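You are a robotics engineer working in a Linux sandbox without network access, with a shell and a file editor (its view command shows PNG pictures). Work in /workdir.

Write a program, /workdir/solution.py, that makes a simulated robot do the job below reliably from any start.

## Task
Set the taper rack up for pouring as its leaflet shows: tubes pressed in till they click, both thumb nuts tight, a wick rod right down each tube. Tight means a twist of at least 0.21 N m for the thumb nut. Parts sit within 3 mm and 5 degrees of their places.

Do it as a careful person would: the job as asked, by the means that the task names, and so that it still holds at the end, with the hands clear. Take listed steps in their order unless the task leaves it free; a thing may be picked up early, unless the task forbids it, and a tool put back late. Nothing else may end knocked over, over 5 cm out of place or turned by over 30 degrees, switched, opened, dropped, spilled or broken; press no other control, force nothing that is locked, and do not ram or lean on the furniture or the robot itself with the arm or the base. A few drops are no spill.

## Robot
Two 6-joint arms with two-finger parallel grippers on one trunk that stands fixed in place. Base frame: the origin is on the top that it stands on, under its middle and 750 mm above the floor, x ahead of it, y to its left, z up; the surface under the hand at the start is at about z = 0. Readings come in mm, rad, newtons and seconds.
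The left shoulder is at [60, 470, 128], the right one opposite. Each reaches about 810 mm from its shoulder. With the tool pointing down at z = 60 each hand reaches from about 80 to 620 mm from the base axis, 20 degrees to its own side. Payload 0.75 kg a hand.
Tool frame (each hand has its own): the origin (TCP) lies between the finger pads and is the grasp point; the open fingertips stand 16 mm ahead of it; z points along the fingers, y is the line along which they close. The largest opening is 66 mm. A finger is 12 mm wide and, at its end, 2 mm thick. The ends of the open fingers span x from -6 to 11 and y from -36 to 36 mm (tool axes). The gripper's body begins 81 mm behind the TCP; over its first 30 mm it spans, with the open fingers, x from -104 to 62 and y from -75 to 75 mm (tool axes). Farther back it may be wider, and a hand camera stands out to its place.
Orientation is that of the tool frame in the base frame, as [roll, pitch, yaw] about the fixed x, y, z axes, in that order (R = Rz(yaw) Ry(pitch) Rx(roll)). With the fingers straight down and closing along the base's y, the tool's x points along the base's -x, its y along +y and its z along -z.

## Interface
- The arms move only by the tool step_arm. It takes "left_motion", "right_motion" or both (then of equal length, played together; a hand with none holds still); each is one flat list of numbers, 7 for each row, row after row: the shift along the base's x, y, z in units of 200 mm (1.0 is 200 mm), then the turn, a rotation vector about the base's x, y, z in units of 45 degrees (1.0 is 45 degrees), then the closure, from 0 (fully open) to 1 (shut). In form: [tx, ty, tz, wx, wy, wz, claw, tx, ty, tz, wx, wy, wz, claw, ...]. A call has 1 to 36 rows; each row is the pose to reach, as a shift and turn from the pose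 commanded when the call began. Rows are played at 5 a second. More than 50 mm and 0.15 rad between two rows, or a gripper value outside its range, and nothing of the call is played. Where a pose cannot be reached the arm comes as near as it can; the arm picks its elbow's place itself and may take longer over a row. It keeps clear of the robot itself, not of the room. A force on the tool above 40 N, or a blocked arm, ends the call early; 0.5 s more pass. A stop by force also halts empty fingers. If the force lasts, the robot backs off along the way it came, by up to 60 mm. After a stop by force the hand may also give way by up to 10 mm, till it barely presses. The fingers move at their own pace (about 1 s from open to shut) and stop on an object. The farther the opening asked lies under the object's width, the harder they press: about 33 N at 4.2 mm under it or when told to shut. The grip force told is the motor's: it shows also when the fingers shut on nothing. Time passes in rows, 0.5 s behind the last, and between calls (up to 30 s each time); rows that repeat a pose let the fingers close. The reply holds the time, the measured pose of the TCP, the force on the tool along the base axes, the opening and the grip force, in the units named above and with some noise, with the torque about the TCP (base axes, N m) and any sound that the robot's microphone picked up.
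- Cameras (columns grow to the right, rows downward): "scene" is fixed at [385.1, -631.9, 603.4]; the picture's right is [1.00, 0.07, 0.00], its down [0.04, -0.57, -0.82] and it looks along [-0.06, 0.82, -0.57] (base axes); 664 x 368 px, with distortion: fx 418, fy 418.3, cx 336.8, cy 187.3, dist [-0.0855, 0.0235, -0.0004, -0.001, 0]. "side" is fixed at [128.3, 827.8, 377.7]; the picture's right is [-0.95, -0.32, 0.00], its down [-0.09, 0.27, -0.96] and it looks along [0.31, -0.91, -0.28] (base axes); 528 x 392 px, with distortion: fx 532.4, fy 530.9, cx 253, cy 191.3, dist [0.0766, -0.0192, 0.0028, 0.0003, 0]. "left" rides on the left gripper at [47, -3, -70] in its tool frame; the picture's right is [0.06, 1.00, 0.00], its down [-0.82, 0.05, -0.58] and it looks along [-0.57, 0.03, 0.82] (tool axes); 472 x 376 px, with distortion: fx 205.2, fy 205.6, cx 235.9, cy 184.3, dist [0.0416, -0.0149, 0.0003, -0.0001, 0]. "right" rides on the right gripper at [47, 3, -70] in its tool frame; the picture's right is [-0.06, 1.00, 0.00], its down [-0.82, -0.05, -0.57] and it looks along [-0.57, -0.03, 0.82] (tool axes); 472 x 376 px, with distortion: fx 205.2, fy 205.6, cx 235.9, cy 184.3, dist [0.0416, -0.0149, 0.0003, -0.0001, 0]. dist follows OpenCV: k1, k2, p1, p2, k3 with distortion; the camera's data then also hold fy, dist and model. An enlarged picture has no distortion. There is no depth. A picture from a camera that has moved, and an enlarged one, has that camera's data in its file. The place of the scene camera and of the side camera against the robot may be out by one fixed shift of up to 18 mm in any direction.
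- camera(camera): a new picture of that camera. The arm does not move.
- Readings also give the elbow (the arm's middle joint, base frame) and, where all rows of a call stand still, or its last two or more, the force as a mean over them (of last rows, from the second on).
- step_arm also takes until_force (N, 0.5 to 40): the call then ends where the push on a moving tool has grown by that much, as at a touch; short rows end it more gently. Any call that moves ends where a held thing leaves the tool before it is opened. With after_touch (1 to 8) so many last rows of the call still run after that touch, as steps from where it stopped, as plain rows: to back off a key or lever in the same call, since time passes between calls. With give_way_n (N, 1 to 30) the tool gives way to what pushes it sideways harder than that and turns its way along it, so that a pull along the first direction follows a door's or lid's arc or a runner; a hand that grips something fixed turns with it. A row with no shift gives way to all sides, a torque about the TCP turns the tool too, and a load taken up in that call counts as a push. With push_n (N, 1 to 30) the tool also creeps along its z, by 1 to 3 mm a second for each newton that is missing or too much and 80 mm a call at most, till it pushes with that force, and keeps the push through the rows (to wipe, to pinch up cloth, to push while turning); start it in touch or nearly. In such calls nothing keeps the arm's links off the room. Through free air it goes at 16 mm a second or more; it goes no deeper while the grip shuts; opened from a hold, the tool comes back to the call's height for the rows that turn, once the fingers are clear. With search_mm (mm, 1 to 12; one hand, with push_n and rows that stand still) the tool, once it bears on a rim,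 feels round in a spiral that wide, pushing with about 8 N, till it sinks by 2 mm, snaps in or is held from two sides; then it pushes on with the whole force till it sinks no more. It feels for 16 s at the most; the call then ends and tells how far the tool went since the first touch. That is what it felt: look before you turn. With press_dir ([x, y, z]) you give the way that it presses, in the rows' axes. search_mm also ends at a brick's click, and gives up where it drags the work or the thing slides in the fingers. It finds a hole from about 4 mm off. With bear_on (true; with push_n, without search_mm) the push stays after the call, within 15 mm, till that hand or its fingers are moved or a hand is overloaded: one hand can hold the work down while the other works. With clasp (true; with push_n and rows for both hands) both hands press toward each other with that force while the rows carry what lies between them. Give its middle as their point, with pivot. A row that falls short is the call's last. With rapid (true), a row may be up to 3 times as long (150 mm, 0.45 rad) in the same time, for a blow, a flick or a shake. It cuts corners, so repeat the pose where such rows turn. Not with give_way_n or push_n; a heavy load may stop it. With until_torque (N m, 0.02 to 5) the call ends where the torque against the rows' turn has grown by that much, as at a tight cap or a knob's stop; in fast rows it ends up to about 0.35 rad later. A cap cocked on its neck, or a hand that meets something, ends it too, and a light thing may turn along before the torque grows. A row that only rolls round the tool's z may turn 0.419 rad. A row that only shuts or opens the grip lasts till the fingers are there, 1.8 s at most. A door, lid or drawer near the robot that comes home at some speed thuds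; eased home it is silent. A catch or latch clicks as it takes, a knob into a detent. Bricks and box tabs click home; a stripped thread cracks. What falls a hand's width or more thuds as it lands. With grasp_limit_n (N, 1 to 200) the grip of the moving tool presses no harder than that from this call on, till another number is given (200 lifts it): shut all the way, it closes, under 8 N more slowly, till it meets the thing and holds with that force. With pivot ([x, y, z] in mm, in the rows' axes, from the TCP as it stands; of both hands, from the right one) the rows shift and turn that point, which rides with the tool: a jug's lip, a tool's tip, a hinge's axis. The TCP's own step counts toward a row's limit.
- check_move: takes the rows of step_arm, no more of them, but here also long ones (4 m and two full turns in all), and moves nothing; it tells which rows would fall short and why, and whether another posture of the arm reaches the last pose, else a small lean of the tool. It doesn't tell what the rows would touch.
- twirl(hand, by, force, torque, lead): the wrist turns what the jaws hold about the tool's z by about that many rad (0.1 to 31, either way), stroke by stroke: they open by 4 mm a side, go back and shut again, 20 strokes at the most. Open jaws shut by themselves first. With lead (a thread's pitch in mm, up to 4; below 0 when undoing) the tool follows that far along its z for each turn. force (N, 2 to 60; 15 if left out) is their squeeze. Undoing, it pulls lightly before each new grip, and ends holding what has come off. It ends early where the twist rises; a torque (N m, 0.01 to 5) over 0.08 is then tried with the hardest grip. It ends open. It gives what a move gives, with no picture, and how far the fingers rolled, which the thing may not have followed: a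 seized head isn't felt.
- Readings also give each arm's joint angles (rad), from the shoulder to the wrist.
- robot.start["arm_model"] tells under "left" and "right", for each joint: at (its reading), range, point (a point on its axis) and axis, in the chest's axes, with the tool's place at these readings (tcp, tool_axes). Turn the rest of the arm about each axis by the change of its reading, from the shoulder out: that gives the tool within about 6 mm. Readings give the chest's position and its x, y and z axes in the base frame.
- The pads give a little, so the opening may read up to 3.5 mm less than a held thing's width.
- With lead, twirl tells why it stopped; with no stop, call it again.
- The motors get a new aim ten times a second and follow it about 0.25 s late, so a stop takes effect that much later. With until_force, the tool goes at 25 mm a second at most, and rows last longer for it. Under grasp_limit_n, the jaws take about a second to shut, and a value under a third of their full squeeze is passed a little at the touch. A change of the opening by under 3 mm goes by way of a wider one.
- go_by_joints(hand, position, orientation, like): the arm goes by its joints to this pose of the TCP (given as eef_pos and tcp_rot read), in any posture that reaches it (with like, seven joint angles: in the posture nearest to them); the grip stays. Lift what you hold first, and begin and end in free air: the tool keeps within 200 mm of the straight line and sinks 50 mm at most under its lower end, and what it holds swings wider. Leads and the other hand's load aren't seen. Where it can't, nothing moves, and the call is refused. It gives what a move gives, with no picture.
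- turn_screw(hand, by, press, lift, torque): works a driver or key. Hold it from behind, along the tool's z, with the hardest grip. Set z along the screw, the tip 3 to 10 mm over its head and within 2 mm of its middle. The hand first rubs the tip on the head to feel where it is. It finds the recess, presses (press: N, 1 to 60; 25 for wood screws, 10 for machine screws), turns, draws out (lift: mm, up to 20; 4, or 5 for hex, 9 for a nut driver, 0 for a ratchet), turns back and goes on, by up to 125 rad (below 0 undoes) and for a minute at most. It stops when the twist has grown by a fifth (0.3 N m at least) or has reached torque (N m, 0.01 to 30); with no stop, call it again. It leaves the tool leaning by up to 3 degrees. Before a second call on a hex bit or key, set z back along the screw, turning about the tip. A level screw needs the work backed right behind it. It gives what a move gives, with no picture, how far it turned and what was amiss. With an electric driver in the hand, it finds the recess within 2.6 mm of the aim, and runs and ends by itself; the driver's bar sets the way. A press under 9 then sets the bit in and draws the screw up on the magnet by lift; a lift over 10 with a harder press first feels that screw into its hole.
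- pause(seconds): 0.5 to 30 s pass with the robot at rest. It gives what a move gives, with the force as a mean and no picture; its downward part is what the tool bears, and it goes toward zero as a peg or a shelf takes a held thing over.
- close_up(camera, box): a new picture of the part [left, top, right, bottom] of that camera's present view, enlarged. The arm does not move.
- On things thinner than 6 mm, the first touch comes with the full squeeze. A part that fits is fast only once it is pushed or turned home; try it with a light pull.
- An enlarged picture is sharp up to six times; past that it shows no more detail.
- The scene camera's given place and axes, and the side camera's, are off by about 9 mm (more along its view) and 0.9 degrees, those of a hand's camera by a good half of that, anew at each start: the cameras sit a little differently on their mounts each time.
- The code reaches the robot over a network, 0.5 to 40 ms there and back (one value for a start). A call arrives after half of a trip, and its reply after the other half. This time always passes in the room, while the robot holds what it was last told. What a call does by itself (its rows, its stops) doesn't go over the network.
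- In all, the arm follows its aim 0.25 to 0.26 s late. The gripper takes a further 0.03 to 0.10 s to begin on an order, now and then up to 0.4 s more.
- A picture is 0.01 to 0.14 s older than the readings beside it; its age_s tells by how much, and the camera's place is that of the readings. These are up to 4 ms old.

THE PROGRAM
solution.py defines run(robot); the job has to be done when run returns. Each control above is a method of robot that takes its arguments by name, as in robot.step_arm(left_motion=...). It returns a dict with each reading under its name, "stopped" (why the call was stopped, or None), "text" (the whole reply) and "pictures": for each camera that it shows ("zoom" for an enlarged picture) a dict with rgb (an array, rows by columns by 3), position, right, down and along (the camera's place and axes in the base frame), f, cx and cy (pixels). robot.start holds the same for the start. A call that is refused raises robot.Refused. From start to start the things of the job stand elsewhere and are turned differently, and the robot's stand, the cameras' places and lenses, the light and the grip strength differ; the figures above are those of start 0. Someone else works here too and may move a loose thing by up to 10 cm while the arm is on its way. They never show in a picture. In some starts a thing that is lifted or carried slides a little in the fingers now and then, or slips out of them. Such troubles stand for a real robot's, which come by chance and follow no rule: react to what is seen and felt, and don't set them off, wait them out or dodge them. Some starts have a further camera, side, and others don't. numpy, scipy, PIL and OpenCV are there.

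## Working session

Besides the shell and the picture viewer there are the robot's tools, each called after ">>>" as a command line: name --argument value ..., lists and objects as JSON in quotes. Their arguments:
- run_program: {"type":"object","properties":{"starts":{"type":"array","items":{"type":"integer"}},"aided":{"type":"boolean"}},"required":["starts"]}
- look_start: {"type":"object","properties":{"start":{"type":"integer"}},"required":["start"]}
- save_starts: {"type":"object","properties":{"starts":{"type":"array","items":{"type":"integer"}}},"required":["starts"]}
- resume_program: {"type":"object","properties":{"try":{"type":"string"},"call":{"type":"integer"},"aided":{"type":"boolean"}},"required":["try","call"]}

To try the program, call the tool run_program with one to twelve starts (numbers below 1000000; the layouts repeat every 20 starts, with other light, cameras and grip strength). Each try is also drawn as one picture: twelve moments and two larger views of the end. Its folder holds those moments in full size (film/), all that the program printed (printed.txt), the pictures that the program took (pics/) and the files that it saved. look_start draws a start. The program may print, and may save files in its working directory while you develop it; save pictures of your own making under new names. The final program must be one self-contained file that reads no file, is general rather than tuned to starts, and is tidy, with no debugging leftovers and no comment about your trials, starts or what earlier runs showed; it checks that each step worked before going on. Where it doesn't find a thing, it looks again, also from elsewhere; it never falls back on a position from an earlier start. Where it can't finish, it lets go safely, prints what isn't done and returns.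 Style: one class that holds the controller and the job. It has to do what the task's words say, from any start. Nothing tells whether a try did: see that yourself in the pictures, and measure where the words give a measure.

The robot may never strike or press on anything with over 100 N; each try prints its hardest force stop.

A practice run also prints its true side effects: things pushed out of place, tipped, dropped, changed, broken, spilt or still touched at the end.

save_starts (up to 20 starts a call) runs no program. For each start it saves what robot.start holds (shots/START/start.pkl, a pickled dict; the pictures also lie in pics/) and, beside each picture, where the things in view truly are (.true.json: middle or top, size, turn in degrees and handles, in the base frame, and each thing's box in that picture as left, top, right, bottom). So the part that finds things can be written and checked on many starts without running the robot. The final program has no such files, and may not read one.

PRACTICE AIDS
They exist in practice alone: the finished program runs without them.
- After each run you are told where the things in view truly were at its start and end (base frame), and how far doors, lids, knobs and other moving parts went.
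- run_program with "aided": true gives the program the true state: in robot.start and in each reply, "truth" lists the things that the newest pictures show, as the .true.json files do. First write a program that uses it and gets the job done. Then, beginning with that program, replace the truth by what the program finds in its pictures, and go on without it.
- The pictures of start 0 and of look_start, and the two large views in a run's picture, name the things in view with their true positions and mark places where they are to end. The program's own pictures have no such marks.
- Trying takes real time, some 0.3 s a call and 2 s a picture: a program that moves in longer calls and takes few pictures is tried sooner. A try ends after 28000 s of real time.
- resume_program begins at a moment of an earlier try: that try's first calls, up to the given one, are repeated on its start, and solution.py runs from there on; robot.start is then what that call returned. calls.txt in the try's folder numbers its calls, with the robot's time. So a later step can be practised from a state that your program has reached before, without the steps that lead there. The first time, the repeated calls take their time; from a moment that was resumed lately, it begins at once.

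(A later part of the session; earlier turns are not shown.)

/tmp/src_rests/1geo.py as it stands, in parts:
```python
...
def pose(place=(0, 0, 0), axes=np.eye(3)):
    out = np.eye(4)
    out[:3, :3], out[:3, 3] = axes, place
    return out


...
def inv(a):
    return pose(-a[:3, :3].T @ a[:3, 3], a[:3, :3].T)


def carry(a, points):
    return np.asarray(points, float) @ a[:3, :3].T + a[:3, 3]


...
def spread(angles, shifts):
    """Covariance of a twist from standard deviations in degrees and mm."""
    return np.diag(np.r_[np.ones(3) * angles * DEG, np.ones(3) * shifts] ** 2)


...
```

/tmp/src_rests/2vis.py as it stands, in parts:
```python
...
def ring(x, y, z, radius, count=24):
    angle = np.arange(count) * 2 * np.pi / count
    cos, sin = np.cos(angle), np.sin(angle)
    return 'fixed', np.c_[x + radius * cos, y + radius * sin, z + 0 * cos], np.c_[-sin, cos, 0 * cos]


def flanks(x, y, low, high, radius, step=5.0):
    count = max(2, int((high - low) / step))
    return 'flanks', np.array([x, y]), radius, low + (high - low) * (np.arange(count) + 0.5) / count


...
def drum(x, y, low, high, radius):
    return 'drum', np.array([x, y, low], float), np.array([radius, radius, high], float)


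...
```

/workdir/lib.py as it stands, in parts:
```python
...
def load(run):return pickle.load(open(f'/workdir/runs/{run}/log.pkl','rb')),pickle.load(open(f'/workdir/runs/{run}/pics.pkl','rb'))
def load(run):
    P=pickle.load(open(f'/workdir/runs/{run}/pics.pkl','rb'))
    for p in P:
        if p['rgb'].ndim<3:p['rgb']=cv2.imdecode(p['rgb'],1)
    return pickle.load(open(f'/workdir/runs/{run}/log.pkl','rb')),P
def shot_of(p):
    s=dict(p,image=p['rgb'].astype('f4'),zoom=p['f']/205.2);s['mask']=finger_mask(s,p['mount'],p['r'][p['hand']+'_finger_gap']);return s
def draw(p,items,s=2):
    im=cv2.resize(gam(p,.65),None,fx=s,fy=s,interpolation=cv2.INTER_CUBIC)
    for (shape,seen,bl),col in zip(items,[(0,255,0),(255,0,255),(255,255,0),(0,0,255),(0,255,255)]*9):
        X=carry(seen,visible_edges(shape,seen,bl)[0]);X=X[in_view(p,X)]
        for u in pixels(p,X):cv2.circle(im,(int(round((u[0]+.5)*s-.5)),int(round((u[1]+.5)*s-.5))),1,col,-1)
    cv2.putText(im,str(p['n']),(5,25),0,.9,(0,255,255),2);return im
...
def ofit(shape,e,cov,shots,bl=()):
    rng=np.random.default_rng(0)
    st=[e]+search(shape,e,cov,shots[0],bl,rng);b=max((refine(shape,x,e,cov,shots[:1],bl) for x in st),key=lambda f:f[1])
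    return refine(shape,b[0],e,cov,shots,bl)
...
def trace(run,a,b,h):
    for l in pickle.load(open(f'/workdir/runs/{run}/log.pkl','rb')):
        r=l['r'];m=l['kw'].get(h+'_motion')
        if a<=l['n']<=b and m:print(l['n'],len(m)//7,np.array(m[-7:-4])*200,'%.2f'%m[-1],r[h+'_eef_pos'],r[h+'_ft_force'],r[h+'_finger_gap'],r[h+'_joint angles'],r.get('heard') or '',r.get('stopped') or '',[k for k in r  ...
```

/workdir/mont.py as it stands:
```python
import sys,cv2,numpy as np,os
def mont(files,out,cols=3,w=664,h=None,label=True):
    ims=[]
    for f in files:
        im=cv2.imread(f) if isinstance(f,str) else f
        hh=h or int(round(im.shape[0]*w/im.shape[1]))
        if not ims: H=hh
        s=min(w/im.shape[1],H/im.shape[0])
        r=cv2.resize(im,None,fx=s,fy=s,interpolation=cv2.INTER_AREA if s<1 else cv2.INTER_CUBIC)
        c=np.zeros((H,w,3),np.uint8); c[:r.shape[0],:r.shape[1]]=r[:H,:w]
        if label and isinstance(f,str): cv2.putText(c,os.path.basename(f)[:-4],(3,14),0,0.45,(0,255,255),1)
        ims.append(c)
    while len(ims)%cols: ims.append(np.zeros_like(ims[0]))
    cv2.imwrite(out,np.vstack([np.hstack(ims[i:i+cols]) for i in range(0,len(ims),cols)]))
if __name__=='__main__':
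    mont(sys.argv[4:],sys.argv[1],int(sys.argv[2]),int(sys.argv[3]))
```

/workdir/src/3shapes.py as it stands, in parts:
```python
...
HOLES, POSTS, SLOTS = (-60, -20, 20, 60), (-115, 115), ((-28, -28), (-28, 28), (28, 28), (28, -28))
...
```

```bash
cd /workdir && cat runs/030_start18/out.txt | grep -v "  spot\|lift 45\|TRUE [twmp]\|settle\|^clock" | sed -n '/set_nut/,$p' | cut -c1-130 | grep -v "over stud" | head -150
```

```text
#84 t157 ===== set_nut
#87 t161 locate left nut True 0.76 [207.07 219.91   1.18] moved [ 0.    0.    0.89  0.12 -0.1  -0.23]
#94 t172   grasp miss [ 0.09 -0.12 -0.03  0.42  1.17 -0.82] held [-1.24 -0.06 19.95]
#100 t181 locate left rack True 0.75 [319.46 108.67  85.76] moved [ 0.14 -0.04 -0.03 -0.53 -0.9   0.68]
#101 t181   load 0.69 [ 0.23  0.2   0.   -0.03 -0.03 -0.2 ] tip [-1.27 -0.09 20.15] lean 0.3
#107 t198    step_arm STOP stopped in row 15 (left hand): until_force HEARD None
#107 t198   sink (14, 6, 0.8) [  0.84   0.4  -10.14] F [ 1.5 -1.4 -4.5] latched 0
#109 t200    stroke 2.0 roll -76 [-94.0, 168.0] F [ 4.6 -0.7 -4.3] M [0.05 0.   0.04] gap 26.6
#117 t219    stroke 5.6 roll -160 [-94.0, -152.0] F [0.2 0.2 1.7] M [0.07 0.   0.03] gap 25.2
#123 t233    stroke 5.6 roll -160 [-94.0, -93.0] F [ 2.2 -1.7  0. ] M [-0.05 -0.13  0.01] gap 27.0
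#129 t247    stroke 5.6 roll -160 [-94.0, -52.0] F [ 1.5 -0.5  0.3] M [0.08 0.01 0.01] gap 27.4
#138 t268    stroke 5.6 roll -160 [-94.0, -4.0] F [ 1.4 -1.   0.3] M [0.05 0.03 0.06] gap 26.7
#148 t290    stroke 5.6 roll -160 [-94.0, 37.0] F [ 2.  -2.9  0.5] M [0.07 0.01 0.01] gap 27.8
#158 t313    stroke 5.6 roll -160 [-94.0, 85.0] F [ 4.2 -4.4 -0.3] M [ 0.08 -0.02  0.  ] gap 26.8
#167 t334    step_arm STOP stopped in row 12 (left hand): the torque grew by the amount asked HEARD None
#167 t334    stroke 5.6 roll -78 [-94.0, -131.0] F [-0.1  2.2 -0.6] M [-0.06 -0.05 -0.08] gap 26.7
#173 t343 locate left rack True 0.71 [319.7  110.06  85.96] moved [0.27 0.07 0.11 1.21 0.7  0.64]
seat nut 115 [-0.8  0.2 -3.5]
  > slow roll -7.9 Mz 0.18 gap 27.2 grip 22.9 z 124.0 [(-139.0, 114.0)] [-94.0]  
  > fast roll -9.8 Mz 0.15 gap 27.0 grip 22.9 z 123.3 [(-140.0, 114.0)] [-94.0]  
  > fast roll -9.3 Mz 0.17 gap 27.2 grip 22.7 z 122.3 [(-140.0, 114.0)] [-94.0]  
  > fast roll -8.8 Mz 0.3 gap 27.4 grip 22.9 z 123.3 [(-142.0, 114.0)] [-94.0]  
  > fast3 roll -33.0 Mz 0.26 gap 27.0 grip 22.7 z 123.3 [(-142.0, 114.0)] [-94.0]  
  > fast3 roll -33.7 Mz 0.25 gap 27.0 grip 23.2 z 123.9 [(-143.0, 114.0)] [-94.0]  
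  > fast3 roll -34.1 Mz 0.3 gap 27.3 grip 22.3 z 122.8 [(-143.0, 114.0)] [-94.0]  
  > rapid roll -15.7 Mz 0.09 gap 27.2 grip 22.8 z 123.3 [(-143.0, 114.0)] [-94.0]  
refused the robot refused a call: row 1 steps farther than a row can; nothing moved
refused the robot refused a call: row 1 steps farther than a row can; nothing moved
  > undo roll 67.1 Mz -0.04 gap 26.5 grip 22.5 z 122.1 [(-110.0, 114.0)] [-94.0]  
  > undo roll 78.7 Mz -0.06 gap 26.5 grip 22.5 z 122.1 [(-99.0, 114.0)] [-94.0]  
  > undo roll 90.5 Mz 0.02 gap 26.5 grip 23.2 z 122.1 [(-87.0, 114.0)] [-94.0]  
  > redo roll 85.4 Mz 0.05 gap 26.5 grip 22.7 z 122.0 [(-92.0, 114.0)] [-94.0]  
  > redo roll 79.4 Mz 0.03 gap 26.5 grip 23.6 z 121.9 [(-97.0, 114.0)] [-94.0]  
  > redo roll 73.6 Mz 0.02 gap 26.5 grip 22.4 z 121.9 [(-103.0, 114.0)] [-94.0]  
  > redo roll 68.2 Mz 0.05 gap 26.5 grip 23.0 z 121.9 [(-108.0, 114.0)] [-94.0]  
  > redo roll 62.5 Mz 0.03 gap 26.5 grip 23.0 z 121.9 [(-114.0, 114.0)] [-94.0]  
  > redo roll 56.8 Mz 0.07 gap 26.5 grip 22.6 z 121.9 [(-120.0, 114.0)] [-94.0]  
  > redo roll 51.3 Mz 0.05 gap 26.5 grip 23.0 z 121.8 [(-125.0, 114.0)] [-94.0]  
  > redo roll 45.8 Mz 0.09 gap 26.5 grip 23.3 z 121.8 [(-130.0, 114.0)] [-94.0]  
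  > redo roll 40.4 Mz 0.14 gap 26.5 grip 22.8 z 121.8 [(-134.0, 114.0)] [-94.0]  
#255 t483    twirl STOP it turns too hard, or the strokes slip, at about 0.35 N m HEARD None
  > twirl roll -89.1 Mz 0.01 gap 40.9 grip 0.1 z 123.3 [(-141.0, 114.0)] [-94.0] it turns too hard, or the strokes slip, at about 
seat nut 115 [-1.1 -0.   0.4]
#260 t486 ===== set_nut
#264 t497 locate right nut True 0.77 [235.96  31.27  -0.65] moved [-0.   -0.06  0.    1.61 -0.68  0.4 ]
#271 t509   grasp miss [-0.29 -0.08 -0.02 -1.49 -1.47  0.  ] held [ 9.33  0.13 17.49]
#272 t511   set_down right [200.1  -50.69  19.86] [-0.01  0.5  -0.86]
#278 t531    step_arm STOP stopped in row 15 (right hand): until_force HEARD None
#278 t531   sink (28, 5) [  0.32   0.29 -15.8 ] F [-1.   1.3  1.9] latched 0
#280 t534   down at [200.67 -49.82   0.23] [-0.   -0.01  1.  ]
#284 t538 locate right nut True 0.78 [201.15 -49.6    0.02] moved [ 0.04 -0.    0.03  0.55  0.38 -0.07]
#293 t554   grasp miss [-0.15  0.46 -0.32 -0.8   0.25 -1.09] held [-0.11 -0.14 18.77]
#299 t563 locate right rack True 0.72 [319.86 111.24  86.2 ] moved [ 0.29  0.23  0.41 -0.16  1.8   0.51]
#300 t563   load 0.68 [-0.3  -0.04 -0.   -0.12  0.1   0.12] tip [-0.21 -0.03 18.65] lean 0.3
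#305 t576    step_arm STOP stopped in row 7 (right hand): until_force HEARD None
#305 t576   sink (14, 6, 0.8) [-0.21 -0.63 -8.43] F [ 0.6 -1.2 -0.8] latched 0
#307 t579    stroke 1.7 roll 160 [-94.0, -33.0] F [-0.5 -0.8 -0.5] M [-0.1   0.06 -0.02] gap 27.4
#313 t594    stroke 5.6 roll 160 [-94.0, 5.0] F [-0.2 -0.4  3.7] M [0.01 0.11 0.05] gap 25.0
#320 t610    stroke 5.6 roll 160 [-94.0, 46.0] F [0.8 0.1 1.1] M [0.07 0.13 0.09] gap 25.8
#329 t632    stroke 5.6 roll 160 [-94.0, 96.0] F [-0.8  0.3  1.4] M [-0.07  0.11  0.01] gap 26.5
      TRUE rack base [315.0, 111.0, 59.0] -94.0 0 [0.0, 118.0]
#340 t657    stroke 5.6 roll 160 [-94.0, 156.0] F [-1.6 -1.7  0.5] M [-0.02  0.11  0.08] gap 26.7
#350 t680    stroke 5.6 roll 160 [-94.0, -144.0] F [0.8 0.1 3.1] M [-0.08  0.04  0.06] gap 26.7
#358 t698    stroke 5.6 roll 160 [-94.0, -86.0] F [-4.6 -9.4 -1. ] M [0.07 0.06 0.05] gap 26.9
#367 t720    step_arm STOP stopped in row 14 (right hand): the torque grew by the amount asked HEARD None
#367 t720    stroke 5.6 roll 153 [-94.0, -43.0] F [-0.9 -1.9 -0.8] M [0.11 0.   0.  ] gap 26.7
#373 t729 locate right rack True 0.71 [319.66 111.37  85.8 ] moved [ 0.35  0.18 -0.44 -0.83  1.55  0.25]
seat nut -115 [-0.8  0.1 -4. ]
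  > slow roll 106.2 Mz 0.27 gap 26.5 grip 23.1 z 124.2 [(-58.0, 114.0)] [-94.0]  
  > fastT 0.50 roll 133.9 Mz 0.23 gap 26.6 grip 22.8 z 125.3 [(-59.0, 114.0)] [-94.0]  
      TRUE rack base [317.0, 114.0, 59.0] -94.0 0 [0.0, 118.0]
#396 t769    step_arm STOP stopped in row 3 (right hand): the torque grew by the amount asked HEARD None
  > fastT 0.46 roll 133.1 Mz -0.12 gap 25.7 grip 23.0 z 126.2 [(-59.0, 114.0)] [-94.0] stopped in row 3 (right hand): the torque g
      TRUE rack base [315.0, 114.0, 60.0] -94.0 2 [0.0, 120.0]
      TRUE rack base [317.0, 113.0, 59.0] -94.0 0 [0.0, 118.0]
#402 t779    step_arm STOP stopped in row 3 (right hand): the torque grew by the amount asked HEARD None
  > fastT 0.42 roll 120.6 Mz -0.27 gap 25.4 grip 23.3 z 123.9 [(-75.0, 114.0)] [-94.0] stopped in row 3 (right hand): the torque g
      TRUE rack base [316.0, 110.0, 59.0] -95.0 0 [0.0, 118.0]
  > fastT 0.38 roll 137.3 Mz 0.27 gap 22.8 grip 23.4 z 125.9 [(-76.0, 114.0)] [-95.0]  
      TRUE rack base [317.0, 110.0, 59.0] -95.0 0 [0.0, 118.0]
#418 t807    step_arm STOP stopped in row 3 (right hand): the torque grew by the amount asked HEARD None
  > fastT 0.34 roll 122.7 Mz -0.02 gap 26.5 grip 23.2 z 124.2 [(-76.0, 114.0)] [-95.0] stopped in row 3 (right hand): the torque g
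  > fastT 0.30 roll 137.3 Mz 0.15 gap 26.5 grip 23.6 z 123.7 [(-76.0, 114.0)] [-95.0]  
  > undo roll 32.4 Mz -0.09 gap 26.5 grip 23.0 z 125.6 [(-76.0, 114.0)] [-95.0]  
  > undo roll 22.1 Mz -0.23 gap 26.9 grip 23.3 z 125.5 [(-76.0, 114.0)] [-95.0]  
  > undo roll 9.6 Mz -0.09 gap 26.9 grip 23.2 z 125.4 [(-76.0, 114.0)] [-95.0]  
  > redo roll 13.4 Mz 0.17 gap 27.2 grip 23.4 z 125.3 [(-76.0, 114.0)] [-95.0]  
  > redo roll 19.5 Mz 0.08 gap 26.8 grip 22.8 z 125.1 [(-76.0, 114.0)] [-95.0]  
  > redo roll 25.9 Mz -0.01 gap 26.7 grip 22.5 z 125.0 [(-76.0, 114.0)] [-95.0]  
  > redo roll 30.4 Mz 0.24 gap 26.4 grip 23.0 z 125.0 [(-76.0, 114.0)] [-95.0]  
  > redo roll 35.7 Mz 0.24 gap 26.5 grip 23.3 z 124.0 [(-76.0, 114.0)] [-95.0]  
  > redo roll 41.4 Mz 0.2 gap 26.7 grip 22.4 z 123.9 [(-76.0, 114.0)] [-95.0]  
  > redo roll 47.5 Mz 0.13 gap 26.7 grip 23.5 z 124.0 [(-77.0, 114.0)] [-95.0]  
  > redo roll 53.4 Mz 0.15 gap 27.1 grip 22.8 z 124.0 [(-77.0, 114.0)] [-95.0]  
  > redo roll 59.0 Mz 0.15 gap 26.5 grip 23.3 z 124.0 [(-77.0, 114.0)] [-95.0]  
      TRUE rack base [320.0, 112.0, 59.0] -93.0 0 [0.0, 118.0]
#452 t884    twirl STOP the grip shut on nothing HEARD None
  > twirl roll 171.6 Mz 0.01 gap 0.1 grip 12.2 z 124.3 [(-75.0, 114.0)] [-93.0] the grip shut on nothing 
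seat nut -115 None
Trying again: the nut does not sit on the trough.
#458 t890 ===== set_nut
#462 t896 locate right rack True 0.66 [323.7  112.73  87.16] moved [ 0.01  0.35  1.22  0.53 -4.48 -0.56]
seat nut -115 [-1.   0.3 -3. ]
#471 t916    step_arm STOP stopped in row 2 (right hand): the torque grew by the amount asked HEARD None
#471 t916    stroke 1.7 roll 66 [-93.0, -75.0] F [ 0.5  0.8 -0.9] M [ 0.01  0.04 -0.07] gap 27.6
#477 t921 locate right rack True 0.68 [324.33 112.65  87.13] moved [ 0.17  0.11 -0.06 -0.5  -0.12  0.02]
seat nut -115 [-1.   0.1 -3.7]
  > slow roll 106.7 Mz 0.12 gap 27.5 grip 22.9 z 124.2 [(-75.0, 114.0)] [-93.0]  
      TRUE rack base [324.0, 117.0, 59.0] -92.0 0 [0.0, 118.0]
  > fastT 0.50 roll 132.0 Mz 0.27 gap 22.5 grip 22.9 z 125.2 [(-74.0, 114.0)] [-92.0]  
      TRUE rack base [324.0, 116.0, 59.0] -92.0 0 [0.0, 118.0]
#508 t978    step_arm STOP stopped in row 3 (right hand): the held thing left the tool HEARD None
  > fastT 0.46 roll 127.2 Mz 0.0 gap 0.1 grip 16.2 z 124.9 [(-74.0, 114.0)] [-92.0] stopped in row 3 (right hand): the held thing 
      TRUE rack base [324.0, 112.0, 59.0] -93.0 0 [0.0, 118.0]
#514 t988    step_arm STOP stopped in row 3 (right hand): the held thing left the tool HEARD None
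  > fastT 0.42 roll 129.9 Mz -0.04 gap 0.1 grip 17.9 z 125.2 [(-74.0, 114.0)] [-93.0] stopped in row 3 (right hand): the held thin
      TRUE rack base [324.0, 110.0, 59.0] -93.0 0 [0.0, 118.0]
  > fastT 0.38 roll 131.4 Mz 0.14 gap 16.5 grip 23.0 z 124.3 [(-75.0, 114.0)] [-93.0]  
      TRUE rack base [325.0, 110.0, 59.0] -93.0 0 [0.0, 118.0]
      TRUE rack base [325.0, 108.0, 59.0] -93.0 0 [0.0, 118.0]
  > fastT 0.34 roll 132.0 Mz 0.1 gap 12.6 grip 23.3 z 124.4 [(-75.0, 114.0)] [-93.0]  
      TRUE rack base [327.0, 108.0, 60.0] -93.0 2 [0.0, 120.0]
#543 t1043    step_arm STOP stopped in row 2 (right hand): the torque grew by the amount asked HEARD None
  > fastT 0.30 roll 66.3 Mz 0.0 gap 11.7 grip 1.3 z 126.6 [(-75.0, 115.0)] [-93.0] stopped in row 2 (right hand): the torque grew 
  > undo roll 28.8 Mz -0.35 gap 26.1 grip 22.9 z 126.1 [(-75.0, 114.0)] [-93.0]  
  > undo roll 16.2 Mz -0.22 gap 26.9 grip 23.4 z 125.4 [(-75.0, 114.0)] [-93.0]  
  > undo roll 5.3 Mz -0.27 gap 26.0 grip 22.8 z 125.4 [(-74.0, 114.0)] [-93.0]  
  > redo roll 8.2 Mz 0.09 gap 26.5 grip 23.1 z 125.5 [(-74.0, 114.0)] [-93.0]  
  > redo roll 13.2 Mz 0.14 gap 26.6 grip 23.2 z 125.2 [(-74.0, 114.0)] [-93.0]  
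  > redo roll 20.6 Mz -0.03 gap 26.3 grip 22.8 z 125.1 [(-74.0, 114.0)] [-93.0]  
  > redo roll 25.8 Mz 0.04 gap 26.3 grip 23.1 z 123.8 [(-74.0, 114.0)] [-93.0]  
  > redo roll 30.2 Mz 0.27 gap 26.3 grip 22.8 z 123.7 [(-75.0, 114.0)] [-93.0]  
  > redo roll 35.4 Mz 0.34 gap 26.8 grip 22.6 z 123.8 [(-76.0, 114.0)] [-93.0]  
  > redo roll 41.5 Mz 0.22 gap 26.9 grip 22.5 z 123.7 [(-78.0, 114.0)] [-93.0]  
  > redo roll 48.1 Mz 0.1 gap 26.7 grip 22.5 z 124.1 [(-78.0, 114.0)] [-93.0]  
  > redo roll 53.7 Mz 0.13 gap 26.4 grip 23.1 z 124.0 [(-79.0, 114.0)] [-93.0]  
Trying again: the hand met something in its way.
#566 t1081 ===== set_nut
#570 t1083 locate right rack True 0.71 [328.18 109.65  87.41] moved [-0.08  0.05  0.22 -3.25 -4.87  0.03]
seat nut -115 [-1.1  0.2 -3.5]
#577 t1094    step_arm STOP stopped in row 2 (right hand): the torque grew by the amount asked HEARD None
#577 t1094    stroke 1.7 roll 64 [-93.0, -79.0] F [-0.8 -0.1 -0.2] M [-0.04  0.03  0.01] gap 27.1
#583 t1100 locate right rack True 0.67 [328.71 109.46  87.43] moved [ 0.1   0.09  0.01 -0.53 -0.27 -0.04]
seat nut -115 [-1.1  0.3 -3.4]
  > slow roll 104.8 Mz 0.19 gap 26.0 grip 22.9 z 124.6 [(-78.0, 114.0)] [-93.0]  
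  > fastT 0.50 roll 132.2 Mz 0.21 gap 26.7 grip 22.9 z 124.0 [(-79.0, 114.0)] [-93.0]  
      TRUE rack base [328.0, 113.0, 59.0] -92.0 0 [0.0, 118.0]
  > fastT 0.46 roll 134.3 Mz 0.31 gap 22.1 grip 22.7 z 124.4 [(-78.0, 114.0)] [-92.0]  
      TRUE rack base [327.0, 107.0, 59.0] -93.0 0 [0.0, 118.0]
#613 t1153    step_arm STOP stopped in row 3 (right hand): the held thing left the tool HEARD None
```

```bash
cd /workdir && export OMP_NUM_THREADS=1 OPENBLAS_NUM_THREADS=1 && sed -n '/^#313/,$p' runs/030_start52/out.txt | cut -c1-150 | head -50; python3 - <<'EOF'
from lib import *
trace('030_start52',320,346,'right')
import glob
A={1:[],-1:[]}
for run in glob.glob('runs/02[5-9]*'):
    for l in pickle.load(open(run+'/log.pkl','rb')):
        for h in('left','right'):
            m=l['kw'].get(h+'_motion')
            if m is None:continue
            m=np.reshape(m,(-1,7))
            if np.abs(m[:,:3]).max()==0 and abs(m[0,5])>.2 and not l['r']['stopped']:
                A.setdefault((int(np.sign(m[0,5])),l['r'][h+'_finger_gap']>35,len(m)>10),[]).append(l['r'][h+'_moment'][2])
for k,v in A.items():
    if v:print(k,len(v),np.mean(v).round(3),np.std(v).round(3))
EOF
```

```text
#313 t581   grasp miss [-0.28  0.33  0.03 -1.   -0.23 -1.08] held [-0.37 -0.18 19.05]
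      TRUE thumb nut [181.0, -113.0, 53.0] 79.0 1 [45.0, 61.0]
#314 t583   lift 45 [ 0.05  0.01 -0.11  0.11  1.64 44.66] gap 26.3 grip 22.2 F [ 0.6  0.  -2.8]
      TRUE thumb nut [183.0, -111.0, 169.0] 80.0 0 [161.0, 177.0]
      TRUE thumb nut [277.0, -26.0, 174.0] -65.0 3 [164.0, 183.0]
      TRUE thumb nut [277.0, -27.0, 174.0] -65.0 4 [164.0, 183.0]
#319 t592 locate right rack True 0.76 [303.86  93.79  67.28] moved [-0.13  0.1  -0.4   1.01 -1.5   0.61]
#320 t592   load 0.71 [-0.36  0.1   0.   -0.47  0.36  0.3 ] tip [-0.91  0.05 18.75] lean 0.4
      TRUE thumb nut [262.0, -16.0, 136.0] -65.0 1 [128.0, 144.0]
      TRUE thumb nut [262.0, -19.0, 128.0] -65.0 0 [120.0, 136.0]
      TRUE thumb nut [263.0, -16.0, 130.0] -65.0 0 [122.0, 138.0]
#323 t601   settle 2 [0.32 0.49 0.22] stretch 542 tilt 0
      TRUE thumb nut [262.0, -17.0, 126.0] -65.0 1 [118.0, 134.0]
#324 t603    step_arm STOP stopped in row 9 (right hand): until_force HEARD None
#324 t603   sink (14, 6, 0.8) [-0.52 -1.17 -4.49] F [-0.8 -3.3 -2. ] latched 0
Trying again: the nut does not go on its stud.
      TRUE thumb nut [263.0, -15.0, 173.0] -65.0 0 [165.0, 181.0]
#325 t604 ===== set_nut
      TRUE thumb nut [277.0, -28.0, 186.0] -65.0 1 [178.0, 195.0]
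      TRUE thumb nut [276.0, -29.0, 188.0] -65.0 1 [179.0, 196.0]
#329 t606 locate right rack True 0.75 [304.36  94.16  67.19] moved [ 0.07  0.21 -0.07 -0.46 -0.05 -0.16]
      TRUE thumb nut [276.0, -29.0, 187.0] -65.0 1 [179.0, 196.0]
#330 t606   load 0.74 [ 0.17 -0.12  0.    0.02  0.06 -0.04] tip [-0.95  0.01 18.8 ] lean 0.3
      TRUE thumb nut [264.0, -19.0, 132.0] -65.0 1 [124.0, 140.0]
      TRUE thumb nut [260.0, -15.0, 131.0] -65.0 0 [123.0, 139.0]
      TRUE thumb nut [262.0, -16.0, 128.0] -65.0 0 [120.0, 136.0]
#333 t615   settle 2 [-0.44  0.32 -2.06] stretch 542 tilt 0
#334 t618    step_arm STOP stopped in row 11 (right hand): until_force HEARD None
#334 t618   sink (14, 6, 0.8) [-0.21 -0.77 -1.59] F [-2.3 -5.  -2.3] latched 0
Trying again: the nut does not go on its stud.
      TRUE thumb nut [262.0, -16.0, 169.0] -65.0 0 [161.0, 177.0]
#335 t619 ===== set_nut
      TRUE thumb nut [278.0, -27.0, 186.0] -66.0 0 [178.0, 194.0]
      TRUE thumb nut [278.0, -28.0, 186.0] -66.0 1 [178.0, 194.0]
#339 t621 locate right rack True 0.77 [304.54  94.32  67.15] moved [-0.03  0.08 -0.05 -0.23 -0.22  0.31]
#340 t621   load 0.74 [-0.09  0.12  0.   -0.02 -0.05  0.06] tip [-0.91  0.05 18.74] lean 0.3
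      TRUE thumb nut [263.0, -18.0, 136.0] -65.0 1 [127.0, 144.0]
      TRUE thumb nut [262.0, -16.0, 127.0] -65.0 0 [119.0, 135.0]
      TRUE thumb nut [265.0, -16.0, 131.0] -65.0 0 [123.0, 139.0]
      TRUE thumb nut [261.0, -17.0, 133.0] -65.0 0 [125.0, 141.0]
      TRUE thumb nut [262.0, -16.0, 131.0] -65.0 0 [123.0, 139.0]
#345 t634   settle 4 [-0.11  0.53  0.71] stretch 542 tilt 0
      TRUE thumb nut [261.0, -18.0, 125.0] -65.0 1 [117.0, 133.0]
#346 t636    step_arm STOP stopped in row 10 (right hand): until_force HEARD None
#346 t636   sink (14, 6, 0.8) [-0.83 -2.08 -6.45] F [-1.6 -4.3 -1.4] latched 0
Traceback (most recent call last):
  File "solution.py", line 1874, in persist
    return step()
  File "solution.py", line 1981, in wrapped
    return step()
321 5 [-15.49   8.68 -27.12] 1.00 [263.9, -11.9, 144.9] [2.5, 6.5, 0.3] 26.3 [1.19, 0.532, 0.0, 1.082, -0.094, 1.539, 1.508]   ['stops so far', 'truth']
322 8 [  0.47  -0.54 -22.23] 1.00 [264.1, -14.7, 136.5] [-0.1, 0.1, 1.0] 26.3 [1.187, 0.515, 0.0, 1.138, -0.094, 1.489, 1.511]   ['stops so far', 'truth']
323 8 [0.25 2.19 2.23] 1.00 [264.6, -12.0, 139.0] [0.1, -0.3, 0.2] 26.3 [1.189, 0.522, 0.0, 1.117, -0.096, 1.499, 1.508]   ['stops so far', 'truth']
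324 18 [  0.   0. -14.] 1.00 [264.1, -13.2, 134.5] [-0.8, -3.3, -2.0] 26.3 [1.189, 0.525, 0.0, 1.126, -0.096, 1.497, 1.508]  stopped in row 9 (right hand): the force on the tool changed by as much as was asked; the commanded pose now lies on the row's line, as far along as the tool got ['stops so far', 'truth']
325 3 [ 0.44  0.95 45.83] 1.00 [264.6, -10.9, 181.4] [-2.8, -4.7, -2.2] 26.3 [1.19, 0.529, 0.0, 0.965, -0.096, 1.646, 1.506]   ['stops so far', 'truth']
326 2 [ 13.96 -14.45  23.67] 1.00 [278.9, -23.6, 194.6] [2.4, 5.8, 0.6] 26.3 [1.148, 0.508, 0.0, 0.955, -0.082, 1.676, 1.471]   ['stops so far', 'truth']
331 7 [-14.46  11.98 -57.39] 1.00 [267.0, -15.2, 140.5] [0.7, 0.5, 1.0] 26.3 [1.182, 0.527, 0.0, 1.103, -0.093, 1.525, 1.503]   ['stops so far', 'truth']
332 8 [-2.56  2.67 -1.89] 1.00 [262.4, -11.0, 139.5] [0.6, -0.4, 1.2] 26.3 [1.192, 0.524, 0.0, 1.114, -0.091, 1.503, 1.515]   ['stops so far', 'truth']
333 8 [ 2.04 -1.53 -0.87] 1.00 [264.0, -12.1, 136.6] [-1.2, -2.3, -0.9] 26.3 [1.189, 0.525, 0.0, 1.117, -0.093, 1.501, 1.511]   ['stops so far', 'truth']
334 18 [  0.   0. -14.] 1.00 [263.8, -12.9, 135.0] [-2.3, -5.0, -2.3] 26.3 [1.189, 0.529, 0.0, 1.121, -0.093, 1.501, 1.513]  stopped in row 11 (right hand): the force on the tool changed by as much as was asked; the commanded pose now lies on the row's line, as far along as the tool got ['stops so far', 'truth']
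335 3 [ 0.42  0.94 45.41] 1.00 [264.1, -11.1, 177.4] [-1.5, -3.7, -3.6] 26.3 [1.189, 0.532, 0.0, 0.972, -0.093, 1.642, 1.504]   ['stops so far', 'truth']
336 2 [ 14.65 -14.12  27.76] 1.00 [280.4, -22.5, 194.4] [0.2, -0.1, -1.8] 26.3 [1.147, 0.517, 0.0, 0.941, -0.086, 1.681, 1.482]   ['stops so far', 'truth']
341 6 [-15.9   10.77 -50.97] 1.00 [265.4, -13.4, 144.3] [1.1, 1.6, 0.7] 26.3 [1.187, 0.527, 0.0, 1.093, -0.096, 1.531, 1.51]   ['stops so far', 'truth']
342 8 [ -0.82   1.01 -10.12] 1.00 [263.8, -11.8, 135.6] [-1.7, -1.9, 0.0] 26.3 [1.189, 0.531, 0.0, 1.114, -0.093, 1.503, 1.511]   ['stops so far', 'truth']
343 8 [ 0.75 -0.66  3.29] 1.00 [266.8, -12.5, 139.5] [-0.7, -1.6, -0.4] 26.3 [1.182, 0.527, 0.0, 1.107, -0.089, 1.508, 1.506]   ['stops so far', 'truth']
344 8 [-1.8   0.04 -0.48] 1.00 [263.3, -13.3, 141.3] [0.0, 0.6, 1.6] 26.3 [1.189, 0.517, 0.0, 1.119, -0.091, 1.506, 1.513]   ['stops so far', 'truth']
345 8 [ 0.75  0.51 -1.44] 1.00 [264.4, -12.0, 139.6] [0.6, 0.2, 1.4] 26.3 [1.187, 0.52, 0.0, 1.117, -0.091, 1.499, 1.511]   ['stops so far', 'truth']
346 18 [  0.   0. -14.] 1.00 [263.6, -14.1, 133.2] [-1.6, -4.3, -1.4] 26.3 [1.189, 0.525, 0.0, 1.131, -0.094, 1.494, 1.51]  stopped in row 10 (right hand): the force on the tool changed by as much as was asked; the commanded pose now lies on the row's line, as far along as the tool got ['stops so far', 'truth']Traceback (most recent call last):
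  File "<stdin>", line 6, in <module>
FileNotFoundError: [Errno 2] No such file or directory: 'runs/026_start52/log.pkl'
```

```bash
cd /workdir && export OMP_NUM_THREADS=1 OPENBLAS_NUM_THREADS=1 && cat src/2vis.py | sed -n '1,217p'
```

```text
# A shape is a list of edges that show in pictures and a list of solids that hide edges.

def line(a, b, step=6.0):
    a, b = np.array(a, float), np.array(b, float)
    count = max(2, int(np.linalg.norm(b - a) / step))
    return 'fixed', a + np.outer((np.arange(count) + 0.5) / count, b - a), np.tile(unit(b - a), (count, 1))


def ring(x, y, z, radius, count=24):
    angle = np.arange(count) * 2 * np.pi / count
    cos, sin = np.cos(angle), np.sin(angle)
    return 'fixed', np.c_[x + radius * cos, y + radius * sin, z + 0 * cos], np.c_[-sin, cos, 0 * cos]


def flanks(x, y, low, high, radius, step=5.0):
    count = max(2, int((high - low) / step))
    return 'flanks', np.array([x, y]), radius, low + (high - low) * (np.arange(count) + 0.5) / count


def frame(half_x, half_y, z, step=6.0):
    corners = [(half_x, half_y, z), (-half_x, half_y, z), (-half_x, -half_y, z), (half_x, -half_y, z)]
    return [line(corners[i - 1], corners[i], step) for i in range(4)]


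def slab(half_x, half_y, low, high, step=6.0):
    uprights = [line((i * half_x, j * half_y, low), (i * half_x, j * half_y, high), step)
                for i in (-1, 1) for j in (-1, 1)]
    return frame(half_x, half_y, low, step) + frame(half_x, half_y, high, step) + uprights


def box(low, high):
    return 'box', np.array(low, float), np.array(high, float)


def drum(x, y, low, high, radius):
    return 'drum', np.array([x, y, low], float), np.array([radius, radius, high], float)


def edge_points(edges, eye):
    """Points and tangents of the edges as they lie for a camera at eye, and the edge of each."""
    points, tangents = [], []
    for edge in edges:
        if edge[0] == 'fixed':
            points.append(edge[1])
            tangents.append(edge[2])
            continue
        _, middle, radius, heights = edge
        toward = eye[:2] - middle
        half = np.arccos(min(1.0, radius / (np.linalg.norm(toward) + 1e-9)))
        angle = np.repeat(heading(toward) + np.array([half, -half]), len(heights))
        points.append(np.c_[middle + radius * np.c_[np.cos(angle), np.sin(angle)], np.tile(heights, 2)])
        tangents.append(np.outer(np.repeat([1, -1], len(heights)), UP))
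    return np.vstack(points), np.vstack(tangents), np.repeat(np.arange(len(points)), [len(p) for p in points])


def hidden(points, eye, solids, grow=-0.4):
    """Which points lie behind one of the solids, seen from eye."""
    ray, out = eye - points, np.zeros(len(points), bool)
    with np.errstate(all='ignore'):
        for kind, low, high in solids:
            one, two = (low - grow - points) / ray, (high + grow - points) / ray
            enter, leave = np.minimum(one, two), np.maximum(one, two)
            if kind == 'drum':
                off, run = points[:, :2] - low[:2], ray[:, :2]
                a, b = (run * run).sum(1), (off * run).sum(1)
                root = np.sqrt(b * b - a * ((off * off).sum(1) - (high[0] + grow) ** 2))
                enter[:, :2], leave[:, :2] = ((-b - root) / a)[:, None], ((root - b) / a)[:, None]
            enter, leave = enter.max(1), leave.min(1)
            out |= (enter < leave) & (leave > 0) & (enter < 1)
    return out


# A shot is one picture with its lens data and the mask of the fingers.

def pixels(shot, points):
    depth = np.maximum(points[..., 2], 1.0)
    x, y = points[..., 0] / depth, points[..., 1] / depth
    if 'dist' in shot:
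        k1, k2, p1, p2 = (float(k) for k in shot['dist'][:4])
        square = np.minimum(x * x + y * y, 2.5)
        gain = 1 + square * (k1 + square * k2)
        x, y = (x * gain + 2 * p1 * x * y + p2 * (square + 2 * x * x),
                y * gain + 2 * p2 * x * y + p1 * (square + 2 * y * y))
    return np.stack([shot['f'] * x + shot['cx'], shot.get('fy', shot['f']) * y + shot['cy']], -1)


def in_view(shot, points, margin=4):
    spots = pixels(shot, points)
    height, width = shot['mask'].shape
    inside = (points[:, 2] > 10) & (spots > margin).all(1) & (spots < (width - 1 - margin, height - 1 - margin)).all(1)
    inside[inside] = ~shot['mask'][spots[inside, 1].astype(int), spots[inside, 0].astype(int)]
    return inside


def normals_of(shot, points, tangents):
    return unit(pixels(shot, points + 0.1 * tangents) - pixels(shot, points))[:, ::-1] * (1, -1)


def visible_edges(shape, seen, blockers=()):
    """Edge points, tangents and edge numbers of a shape at pose seen (camera axes) that nothing hides."""
    eye = inv(seen)[:3, 3]
    points, tangents, number = edge_points(shape[0], eye)
    keep = ~hidden(points, eye, shape[1])
    for solids, where, grow in blockers:
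        keep &= ~hidden(carry(inv(where) @ seen, points), inv(where)[:3, 3], solids, grow)
    return points[keep], tangents[keep], number[keep]


def nearest_edges(shot, spots, normals, span):
    """Offset along each normal to the likeliest picture edge, and that edge's contrast."""
    steps = np.arange(-np.ceil(span) - 1, np.ceil(span) + 1.1, 0.5)
    along = normals[:, ::-1] * (1, -1)
    profile = 0
    for side in (-1.2, 0, 1.2):
        at = ((spots + side * along)[:, None] + steps[None, :, None] * normals[:, None]).astype(np.float32)
        profile = profile + cv2.remap(shot['image'], at, None, cv2.INTER_CUBIC, borderMode=cv2.BORDER_REPLICATE) / 3
    slope = np.linalg.norm(profile[:, 2:] - profile[:, :-2], axis=2)
    contrast = slope[:, 1:-1] / (profile[:, 2:-2].mean(2) + 40)
    steps = steps[2:-2]
    peak = (slope[:, 1:-1] >= slope[:, 2:]) & (slope[:, 1:-1] > slope[:, :-2])
    best = (peak * contrast / (contrast + 0.1) * np.exp(-(steps / span) ** 2)).argmax(1)
    row = np.arange(len(spots))
    a, b, c = (slope[row, best + k] for k in range(3))
    offset = steps[best] + np.clip(0.25 * (a - c) / np.minimum(a - 2 * b + c, -1e-6), -0.5, 0.5)
    return offset, (contrast * peak)[row, best]


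def edge_field(shot, blur):
    """Strength of sharp picture edges in eight directions, blurred, with a border of zeros."""
    if 'field' not in shot:
        image = cv2.GaussianBlur(np.log(shot['image'] + 20), (0, 0), 0.7)
        dx, dy = cv2.Sobel(image, -1, 1, 0) / 8, cv2.Sobel(image, -1, 0, 1) / 8
        xx, xy, yy = (dx * dx).sum(2), (dx * dy).sum(2), (dy * dy).sum(2)
        across = [np.sqrt(np.abs(xx * np.cos(a) ** 2 + xy * np.sin(2 * a) + yy * np.sin(a) ** 2), dtype=np.float32)
                  for a in np.arange(8) * np.pi / 8]
        layers = np.maximum(np.stack([across[k] - across[k - 4] for k in range(8)], -1), 0)
        layers = np.maximum(layers - cv2.GaussianBlur(layers, (0, 0), 2), 0)
        shot['field'] = {0: layers / (layers + 0.015) * ~shot['mask'][..., None]}
    if blur not in shot['field']:
        soft = cv2.GaussianBlur(shot['field'][0], (0, 0), blur) * np.sqrt(blur)
        shot['field'][blur] = np.pad(soft, ((1, 1), (1, 1), (0, 0)))
    return shot['field'][blur]


def search(shape, seen, cov, shot, blockers, rng, count=1500):
    """Annealed particle search round the expected pose; returns a few good, distinct poses."""
    points, tangents, _ = visible_edges(shape, seen, blockers)
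    keep = carry(seen, points)[:, 2] > 20
    keep[keep] = (np.abs(pixels(shot, carry(seen, points[keep])) - (shot['cx'], shot['cy'])) < 320).all(1)
    if keep.sum() < 10:
        return [seen]
    keep = rng.permutation(np.nonzero(keep)[0])[:160]
    points, tangents = points[keep], tangents[keep]
    normals = normals_of(shot, carry(seen, points), tangents @ seen[:3, :3].T)
    layer = np.round(heading(normals.T) * 8 / np.pi).astype(int) % 8
    root, last = np.linalg.cholesky(cov), np.array(shot['mask'].shape[::-1]) + 1

    def merit(draws, blur):
        twists = draws @ root.T
        axes = (seen[:3, :3] @ Rotation.from_rotvec(twists[:, :3]).as_matrix()).astype(np.float32)
        moved = points.astype(np.float32) @ axes.transpose(0, 2, 1)
        moved += carry(seen, twists[:, 3:]).astype(np.float32)[:, None]
        at = np.clip((pixels(shot, moved) + 1.5).astype(int), 0, last)
        return edge_field(shot, blur)[at[..., 1], at[..., 0], layer].mean(1) - 0.002 * (draws ** 2).sum(1)

    draws = rng.normal(size=(3 * count, 6))
    for blur in (5, 5, 3, 3, 2, 2, 1, 1):
        elite = draws[np.argsort(-merit(draws, blur))[:count // 15]]
        one, two, three = (elite[rng.integers(len(elite), size=count)] for _ in range(3))
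        draws = np.vstack([elite, one + rng.uniform(0, 0.6, (count, 1)) * (two - three)
                           + rng.normal(size=(count, 6)) * 0.01 * blur])
    found = []
    for draw in draws[np.argsort(-merit(draws, 1))[:count // 10]]:
        there = seen @ twisted(root @ draw)
        spots = pixels(shot, carry(there, points))
        if len(found) < 4 and all(np.linalg.norm(spots - other, axis=1).mean() > 2 for _, other in found):
            found.append((there, spots))
    return [there for there, _ in found]


def refine(shape, seen, prior, cov, shots, blockers=(), spans=(4, 2.5, 1.5, 1.5)):
    """Fits a shape's edges to the shots. Returns its pose, the share of edges found and their information."""
    stiffness, share, information = np.linalg.inv(cov), 0.0, np.zeros((6, 6))
    for span in spans:
        points, tangents, _ = visible_edges(shape, seen, blockers)
        matches, total = [], 0
        for shot in shots:
            keep = np.nonzero(in_view(shot, carry(seen, points)))[0]
            if len(keep) == 0:
                continue
            there, slack = carry(seen, points[keep]), np.sqrt(shot['zoom'])
            spots, normals = pixels(shot, there), normals_of(shot, there, tangents[keep] @ seen[:3, :3].T)
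            offset, contrast = nearest_edges(shot, spots, normals, span * slack)
            good = contrast > 0.02
            total += len(keep)
            matches.append((shot, points[keep][good], (spots + offset[:, None] * normals)[good],
                            normals[good] / slack, contrast[good] / (contrast[good] + 0.04)))
        if sum(len(match[1]) for match in matches) < 12:
            return seen, 0.0, np.zeros((6, 6))
        for _ in range(3):
            rows, misses = [], []
            for shot, own, goal, normals, _ in matches:
                there = carry(seen, own)
                spots = pixels(shot, there)
                slope = np.stack([((pixels(shot, there + 0.01 * axis) - spots) * normals).sum(1) * 100
                                  for axis in seen[:3, :3].T], 1)
                rows.append(np.c_[np.cross(own, slope), slope])
                misses.append(((goal - spots) * normals).sum(1))
            rows, misses = np.vstack(rows), np.concatenate(misses)
            weight = np.concatenate([match[4] for match in matches]) / (1 + (misses / (0.45 * span)) ** 2) ** 2
            information = (rows.T * weight) @ rows
            pull = (rows.T * weight) @ misses - stiffness @ twist_of(inv(prior) @ seen)
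            seen = seen @ twisted(np.linalg.solve(information + stiffness, pull))
        share = np.exp(-(misses / 0.8) ** 2).sum() / total
    return seen, share, information
```

```bash
cd /workdir && export OMP_NUM_THREADS=1 OPENBLAS_NUM_THREADS=1 && cat > v9.py <<'EOF'
from lib import *
import os
A={}
for run in glob.glob('runs/0[23]*'):
    if not os.path.exists(run+'/log.pkl'):continue
    for l in pickle.load(open(run+'/log.pkl','rb')):
        for h in('left','right'):
            m=l['kw'].get(h+'_motion')
            if m is None:continue
            m=np.reshape(m,(-1,7))
            if np.abs(m[:,:3]).max()==0 and abs(m[0,5])>.2 and not l['r']['stopped']:
                A.setdefault((int(np.sign(m[0,5])),l['r'][h+'_finger_gap']>35,len(m)>10),[]).append(l['r'][h+'_moment'][2])
for k,v in A.items():print(k,len(v),np.mean(v).round(3),np.std(v).round(3))
stud=([flanks(0,0,-11,-2,3.9,1.5),ring(0,0,0,2.9,24)],[drum(0,0,-12,-1.5,3.9)])
ims=[]
for run in sys.argv[1:]:
    L,P=load(run);F=pickle.load(open(f'runs/{run}/fits.pkl','rb'));P={p['n']:p for p in P}
    for f,g in zip(F,F[1:]):
        if f['who']=='locate' and len(f['shape'][0])>50 and len(g['shape'][0])==9 and g['who']=='check_load':
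            sh=[shot_of(P[n]) for n in f['ns']]
            x=min(POSTS,key=lambda x:np.linalg.norm(carry(f['seen'],(x,0,118))));e=f['seen']@pose((x,0,118))
            seen,share,_=ofit(stud,e,spread((.3,.3,.01),(1,1,.2)),sh[::-1],f['blockers'])
            print(run,f['ns'],sh[0]['hand'],x,'%.2f'%share,(inv(e)@seen)[:3,3]);ims.append(draw(sh[1],[(stud,seen,()),(stud,e,())]))
    os.system(f'grep "^seat nut\|^seat trough\|sink (14" runs/{run}/out.txt | cut -c1-70| uniq | head -8')
pickle.dump(ims,open('ims.pkl','wb'))
EOF
python3 v9.py 030_start52 029_start52 028_start52 030_start2 029_start18 028_start0 025_start14 025_start46 025_start50 2>&1 | grep -v Warn
```

```text
  os.system(f'grep "^seat nut\|^seat trough\|sink (14" runs/{run}/out.txt | cut -c1-70| uniq | head -8')
seat trough 0 [-0.8 -0.5 -0.2]
#106 t200   sink (14, 6, 0.8) [ 0.4   1.27 -8.36] F [-0.8  0.6  1.5] l
seat nut 115 [-0.2 -0.8  1.1]
seat nut 115 [-0.8 -0.7 -3.1]
seat nut 115 [-1.2 -1.4  0.2]
#324 t603   sink (14, 6, 0.8) [-0.52 -1.17 -4.49] F [-0.8 -3.3 -2. ] l
#334 t618   sink (14, 6, 0.8) [-0.21 -0.77 -1.59] F [-2.3 -5.  -2.3] l
#346 t636   sink (14, 6, 0.8) [-0.83 -2.08 -6.45] F [-1.6 -4.3 -1.4] l
seat trough 0 [-1.2 -1.  -0.3]
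#129 t246   sink (14, 6, 0.8) [-0.31  1.38 -8.08] F [-1.3  1.5 -0.6] l
seat nut 115 [ 0.9  0.4 -3.1]
seat nut 115 [ 0.9  0.2 -3.1]
seat nut 115 [ 0.9  0.2 -3.2]
seat nut 115 [ 1.   0.3 -3.1]
seat nut 115 None
seat nut 115 [ 1.   0.5 -3.1]
seat trough 0 [ 0.2 -0.  -0.7]
#106 t196   sink (14, 6, 0.8) [ 1.2  -0.23 -8.11] F [-1.5  0.5 -0.3] l
seat nut 115 [-0.8 -0.2  0.1]
#214 t375   sink (14, 6, 0.8) [-1.42 -0.39 -2.6 ] F [-0.9 -2.1 -0.4] l
#224 t390   sink (14, 6, 0.8) [ 0.58 -0.61 -8.31] F [-2.8 -3.9 -4.3] l
seat nut -115 [-2.6  3.6  5.9]
seat nut -115 [-0.8 -0.3 -4.7]
seat nut -115 [-0.8  1.6 -0.8]
seat trough 0 [-0.1  0.3  0.6]
#81 t154   sink (14, 6, 0.8) [-0.23 -0.13 -8.98] F [ 0.7 -0.3 -3.9] la
seat nut 115 [ 0.3  0.4 -3.8]
seat nut 115 [0.1 0.7 0.1]
#262 t484   sink (14, 6, 0.8) [-1.14 -0.37 -8.4 ] F [-4.5 -5.1 -2.2] l
seat nut -115 [0.1 0.7 4.4]
seat nut -115 [ 0.  -0.8  1.5]
seat trough 0 [-0.6  0.3 -0.1]
#106 t203   sink (14, 6, 0.8) [ 1.07  0.41 -8.7 ] F [ 0.5 -1.6 -3.1] l
seat nut 115 [ 0.1 -0.3 -3.5]
seat nut 115 [ 0.1 -0.1 -3.4]
seat nut 115 [ 0.2 -0.1 -3.7]
seat nut 115 [ 0.2 -0.2 -3.5]
seat nut 115 [ 0.2 -0.5 -0.9]
#290 t519   sink (14, 6, 0.8) [ 0.19 -0.31 -7.61] F [-0.4 -2.1 -2.8] l
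seat trough 0 [-0.4 -0.1 -0.2]
#99 t177   sink (14, 6, 0.8) [ -0.52   0.02 -10.47] F [-1.   0.6 -2.2]
seat nut 115 [ 0.1  0.3 -0.2]
#206 t384   sink (14, 6, 0.8) [ 0.6  -0.6  -7.29] F [-1.9 -1.1 -3.6] l
seat nut -115 [-0.3  0.3  0.1]
seat trough 0 [ 0.1  0.2 -0.3]
#215 t400   sink (14, 6, 0.8) [ 0.31  0.21 -8.32] F [0.5 0.1 0.6] latc
seat nut 115 [-0.1  0.7  0.1]
#312 t569   sink (14, 6, 0.8) [  1.74  -0.58 -10.71] F [ 0.3 -0.1 -1.8
seat nut -115 [-0.9  0.  -0.5]
seat trough 0 [-0.1 -0.8  0.8]
#196 t372   sink (14, 6, 0.8) [ 0.62  0.21 -8.22] F [ 1.4 -0.1 -4.4] l
seat nut 115 [0.  0.6 0.1]
#297 t558   sink (14, 6, 0.8) [-0.4  -0.32 -7.48] F [-2.8 -3.3 -2.5] l
seat nut -115 [ 0.3  0.1 -0.7]
seat trough 0 [-0.3 -0.1 -0.4]
#197 t374   sink (14, 6, 0.8) [ 0.21 -0.2  -6.89] F [ 0.1 -1.1  2.7] l
seat nut 115 [0.1 0.5 0. ]
#335 t638   sink (14, 6, 0.8) [ 1.44  0.73 -9.53] F [-0.4 -0.2 -7.9] l
seat nut -115 [ 0.3 -0.9 -1. ]
(-1, False, False) 149 0.119 0.103
(1, True, True) 404 -0.001 0.026
(-1, False, True) 348 0.019 0.027
(1, True, False) 285 -0.013 0.059
(1, False, False) 6 -0.173 0.118
(-1, True, False) 5 0.01 0.023
030_start52 [96, 97] left 115 0.69 [0.32 0.17 0.01]
030_start52 [318, 319] right -115 0.78 [-1.    0.12  0.01]
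030_start52 [328, 329] right -115 0.83 [-1.1   0.12  0.  ]
030_start52 [338, 339] right -115 0.81 [-1.    0.22  0.  ]
029_start52 [121, 122] left 115 0.73 [0.88 0.56 0.01]
029_start52 [514, 515] right -115 0.83 [0.77 0.29 0.01]
028_start52 [100, 101] left 115 0.70 [-0.89 -0.44  0.02]
028_start52 [206, 207] right -115 0.86 [-0.8 -0.2  0. ]
028_start52 [218, 219] right -115 0.89 [-0.88 -0.09  0.  ]
030_start2 [75, 76] left 115 0.83 [-0.51 -0.16  0.01]
030_start2 [253, 254] right -115 0.82 [ 0.16  0.85 -0.  ]
029_start18 [97, 98] left 115 0.79 [-0.05 -0.53  0.02]
029_start18 [284, 285] right -115 0.86 [ 0.09 -0.35  0.01]
028_start0 [93, 94] left 115 0.89 [ 0.04 -0.05  0.01]
028_start0 [200, 201] right -115 0.90 [-0.01 -0.09  0.  ]
025_start14 [209, 210] left 115 0.81 [-0.29  0.29  0.01]
025_start14 [305, 306] right -115 0.64 [-0.26 -0.41  0.02]
025_start46 [188, 189] left 115 0.89 [0.   0.14 0.01]
025_start46 [291, 292] right -115 0.91 [ 0.07 -0.47  0.01]
025_start50 [190, 191] left 115 0.73 [ 0.03 -0.01  0.01]
025_start50 [328, 329] right -115 0.84 [ 0.07 -0.61  0.01]
```

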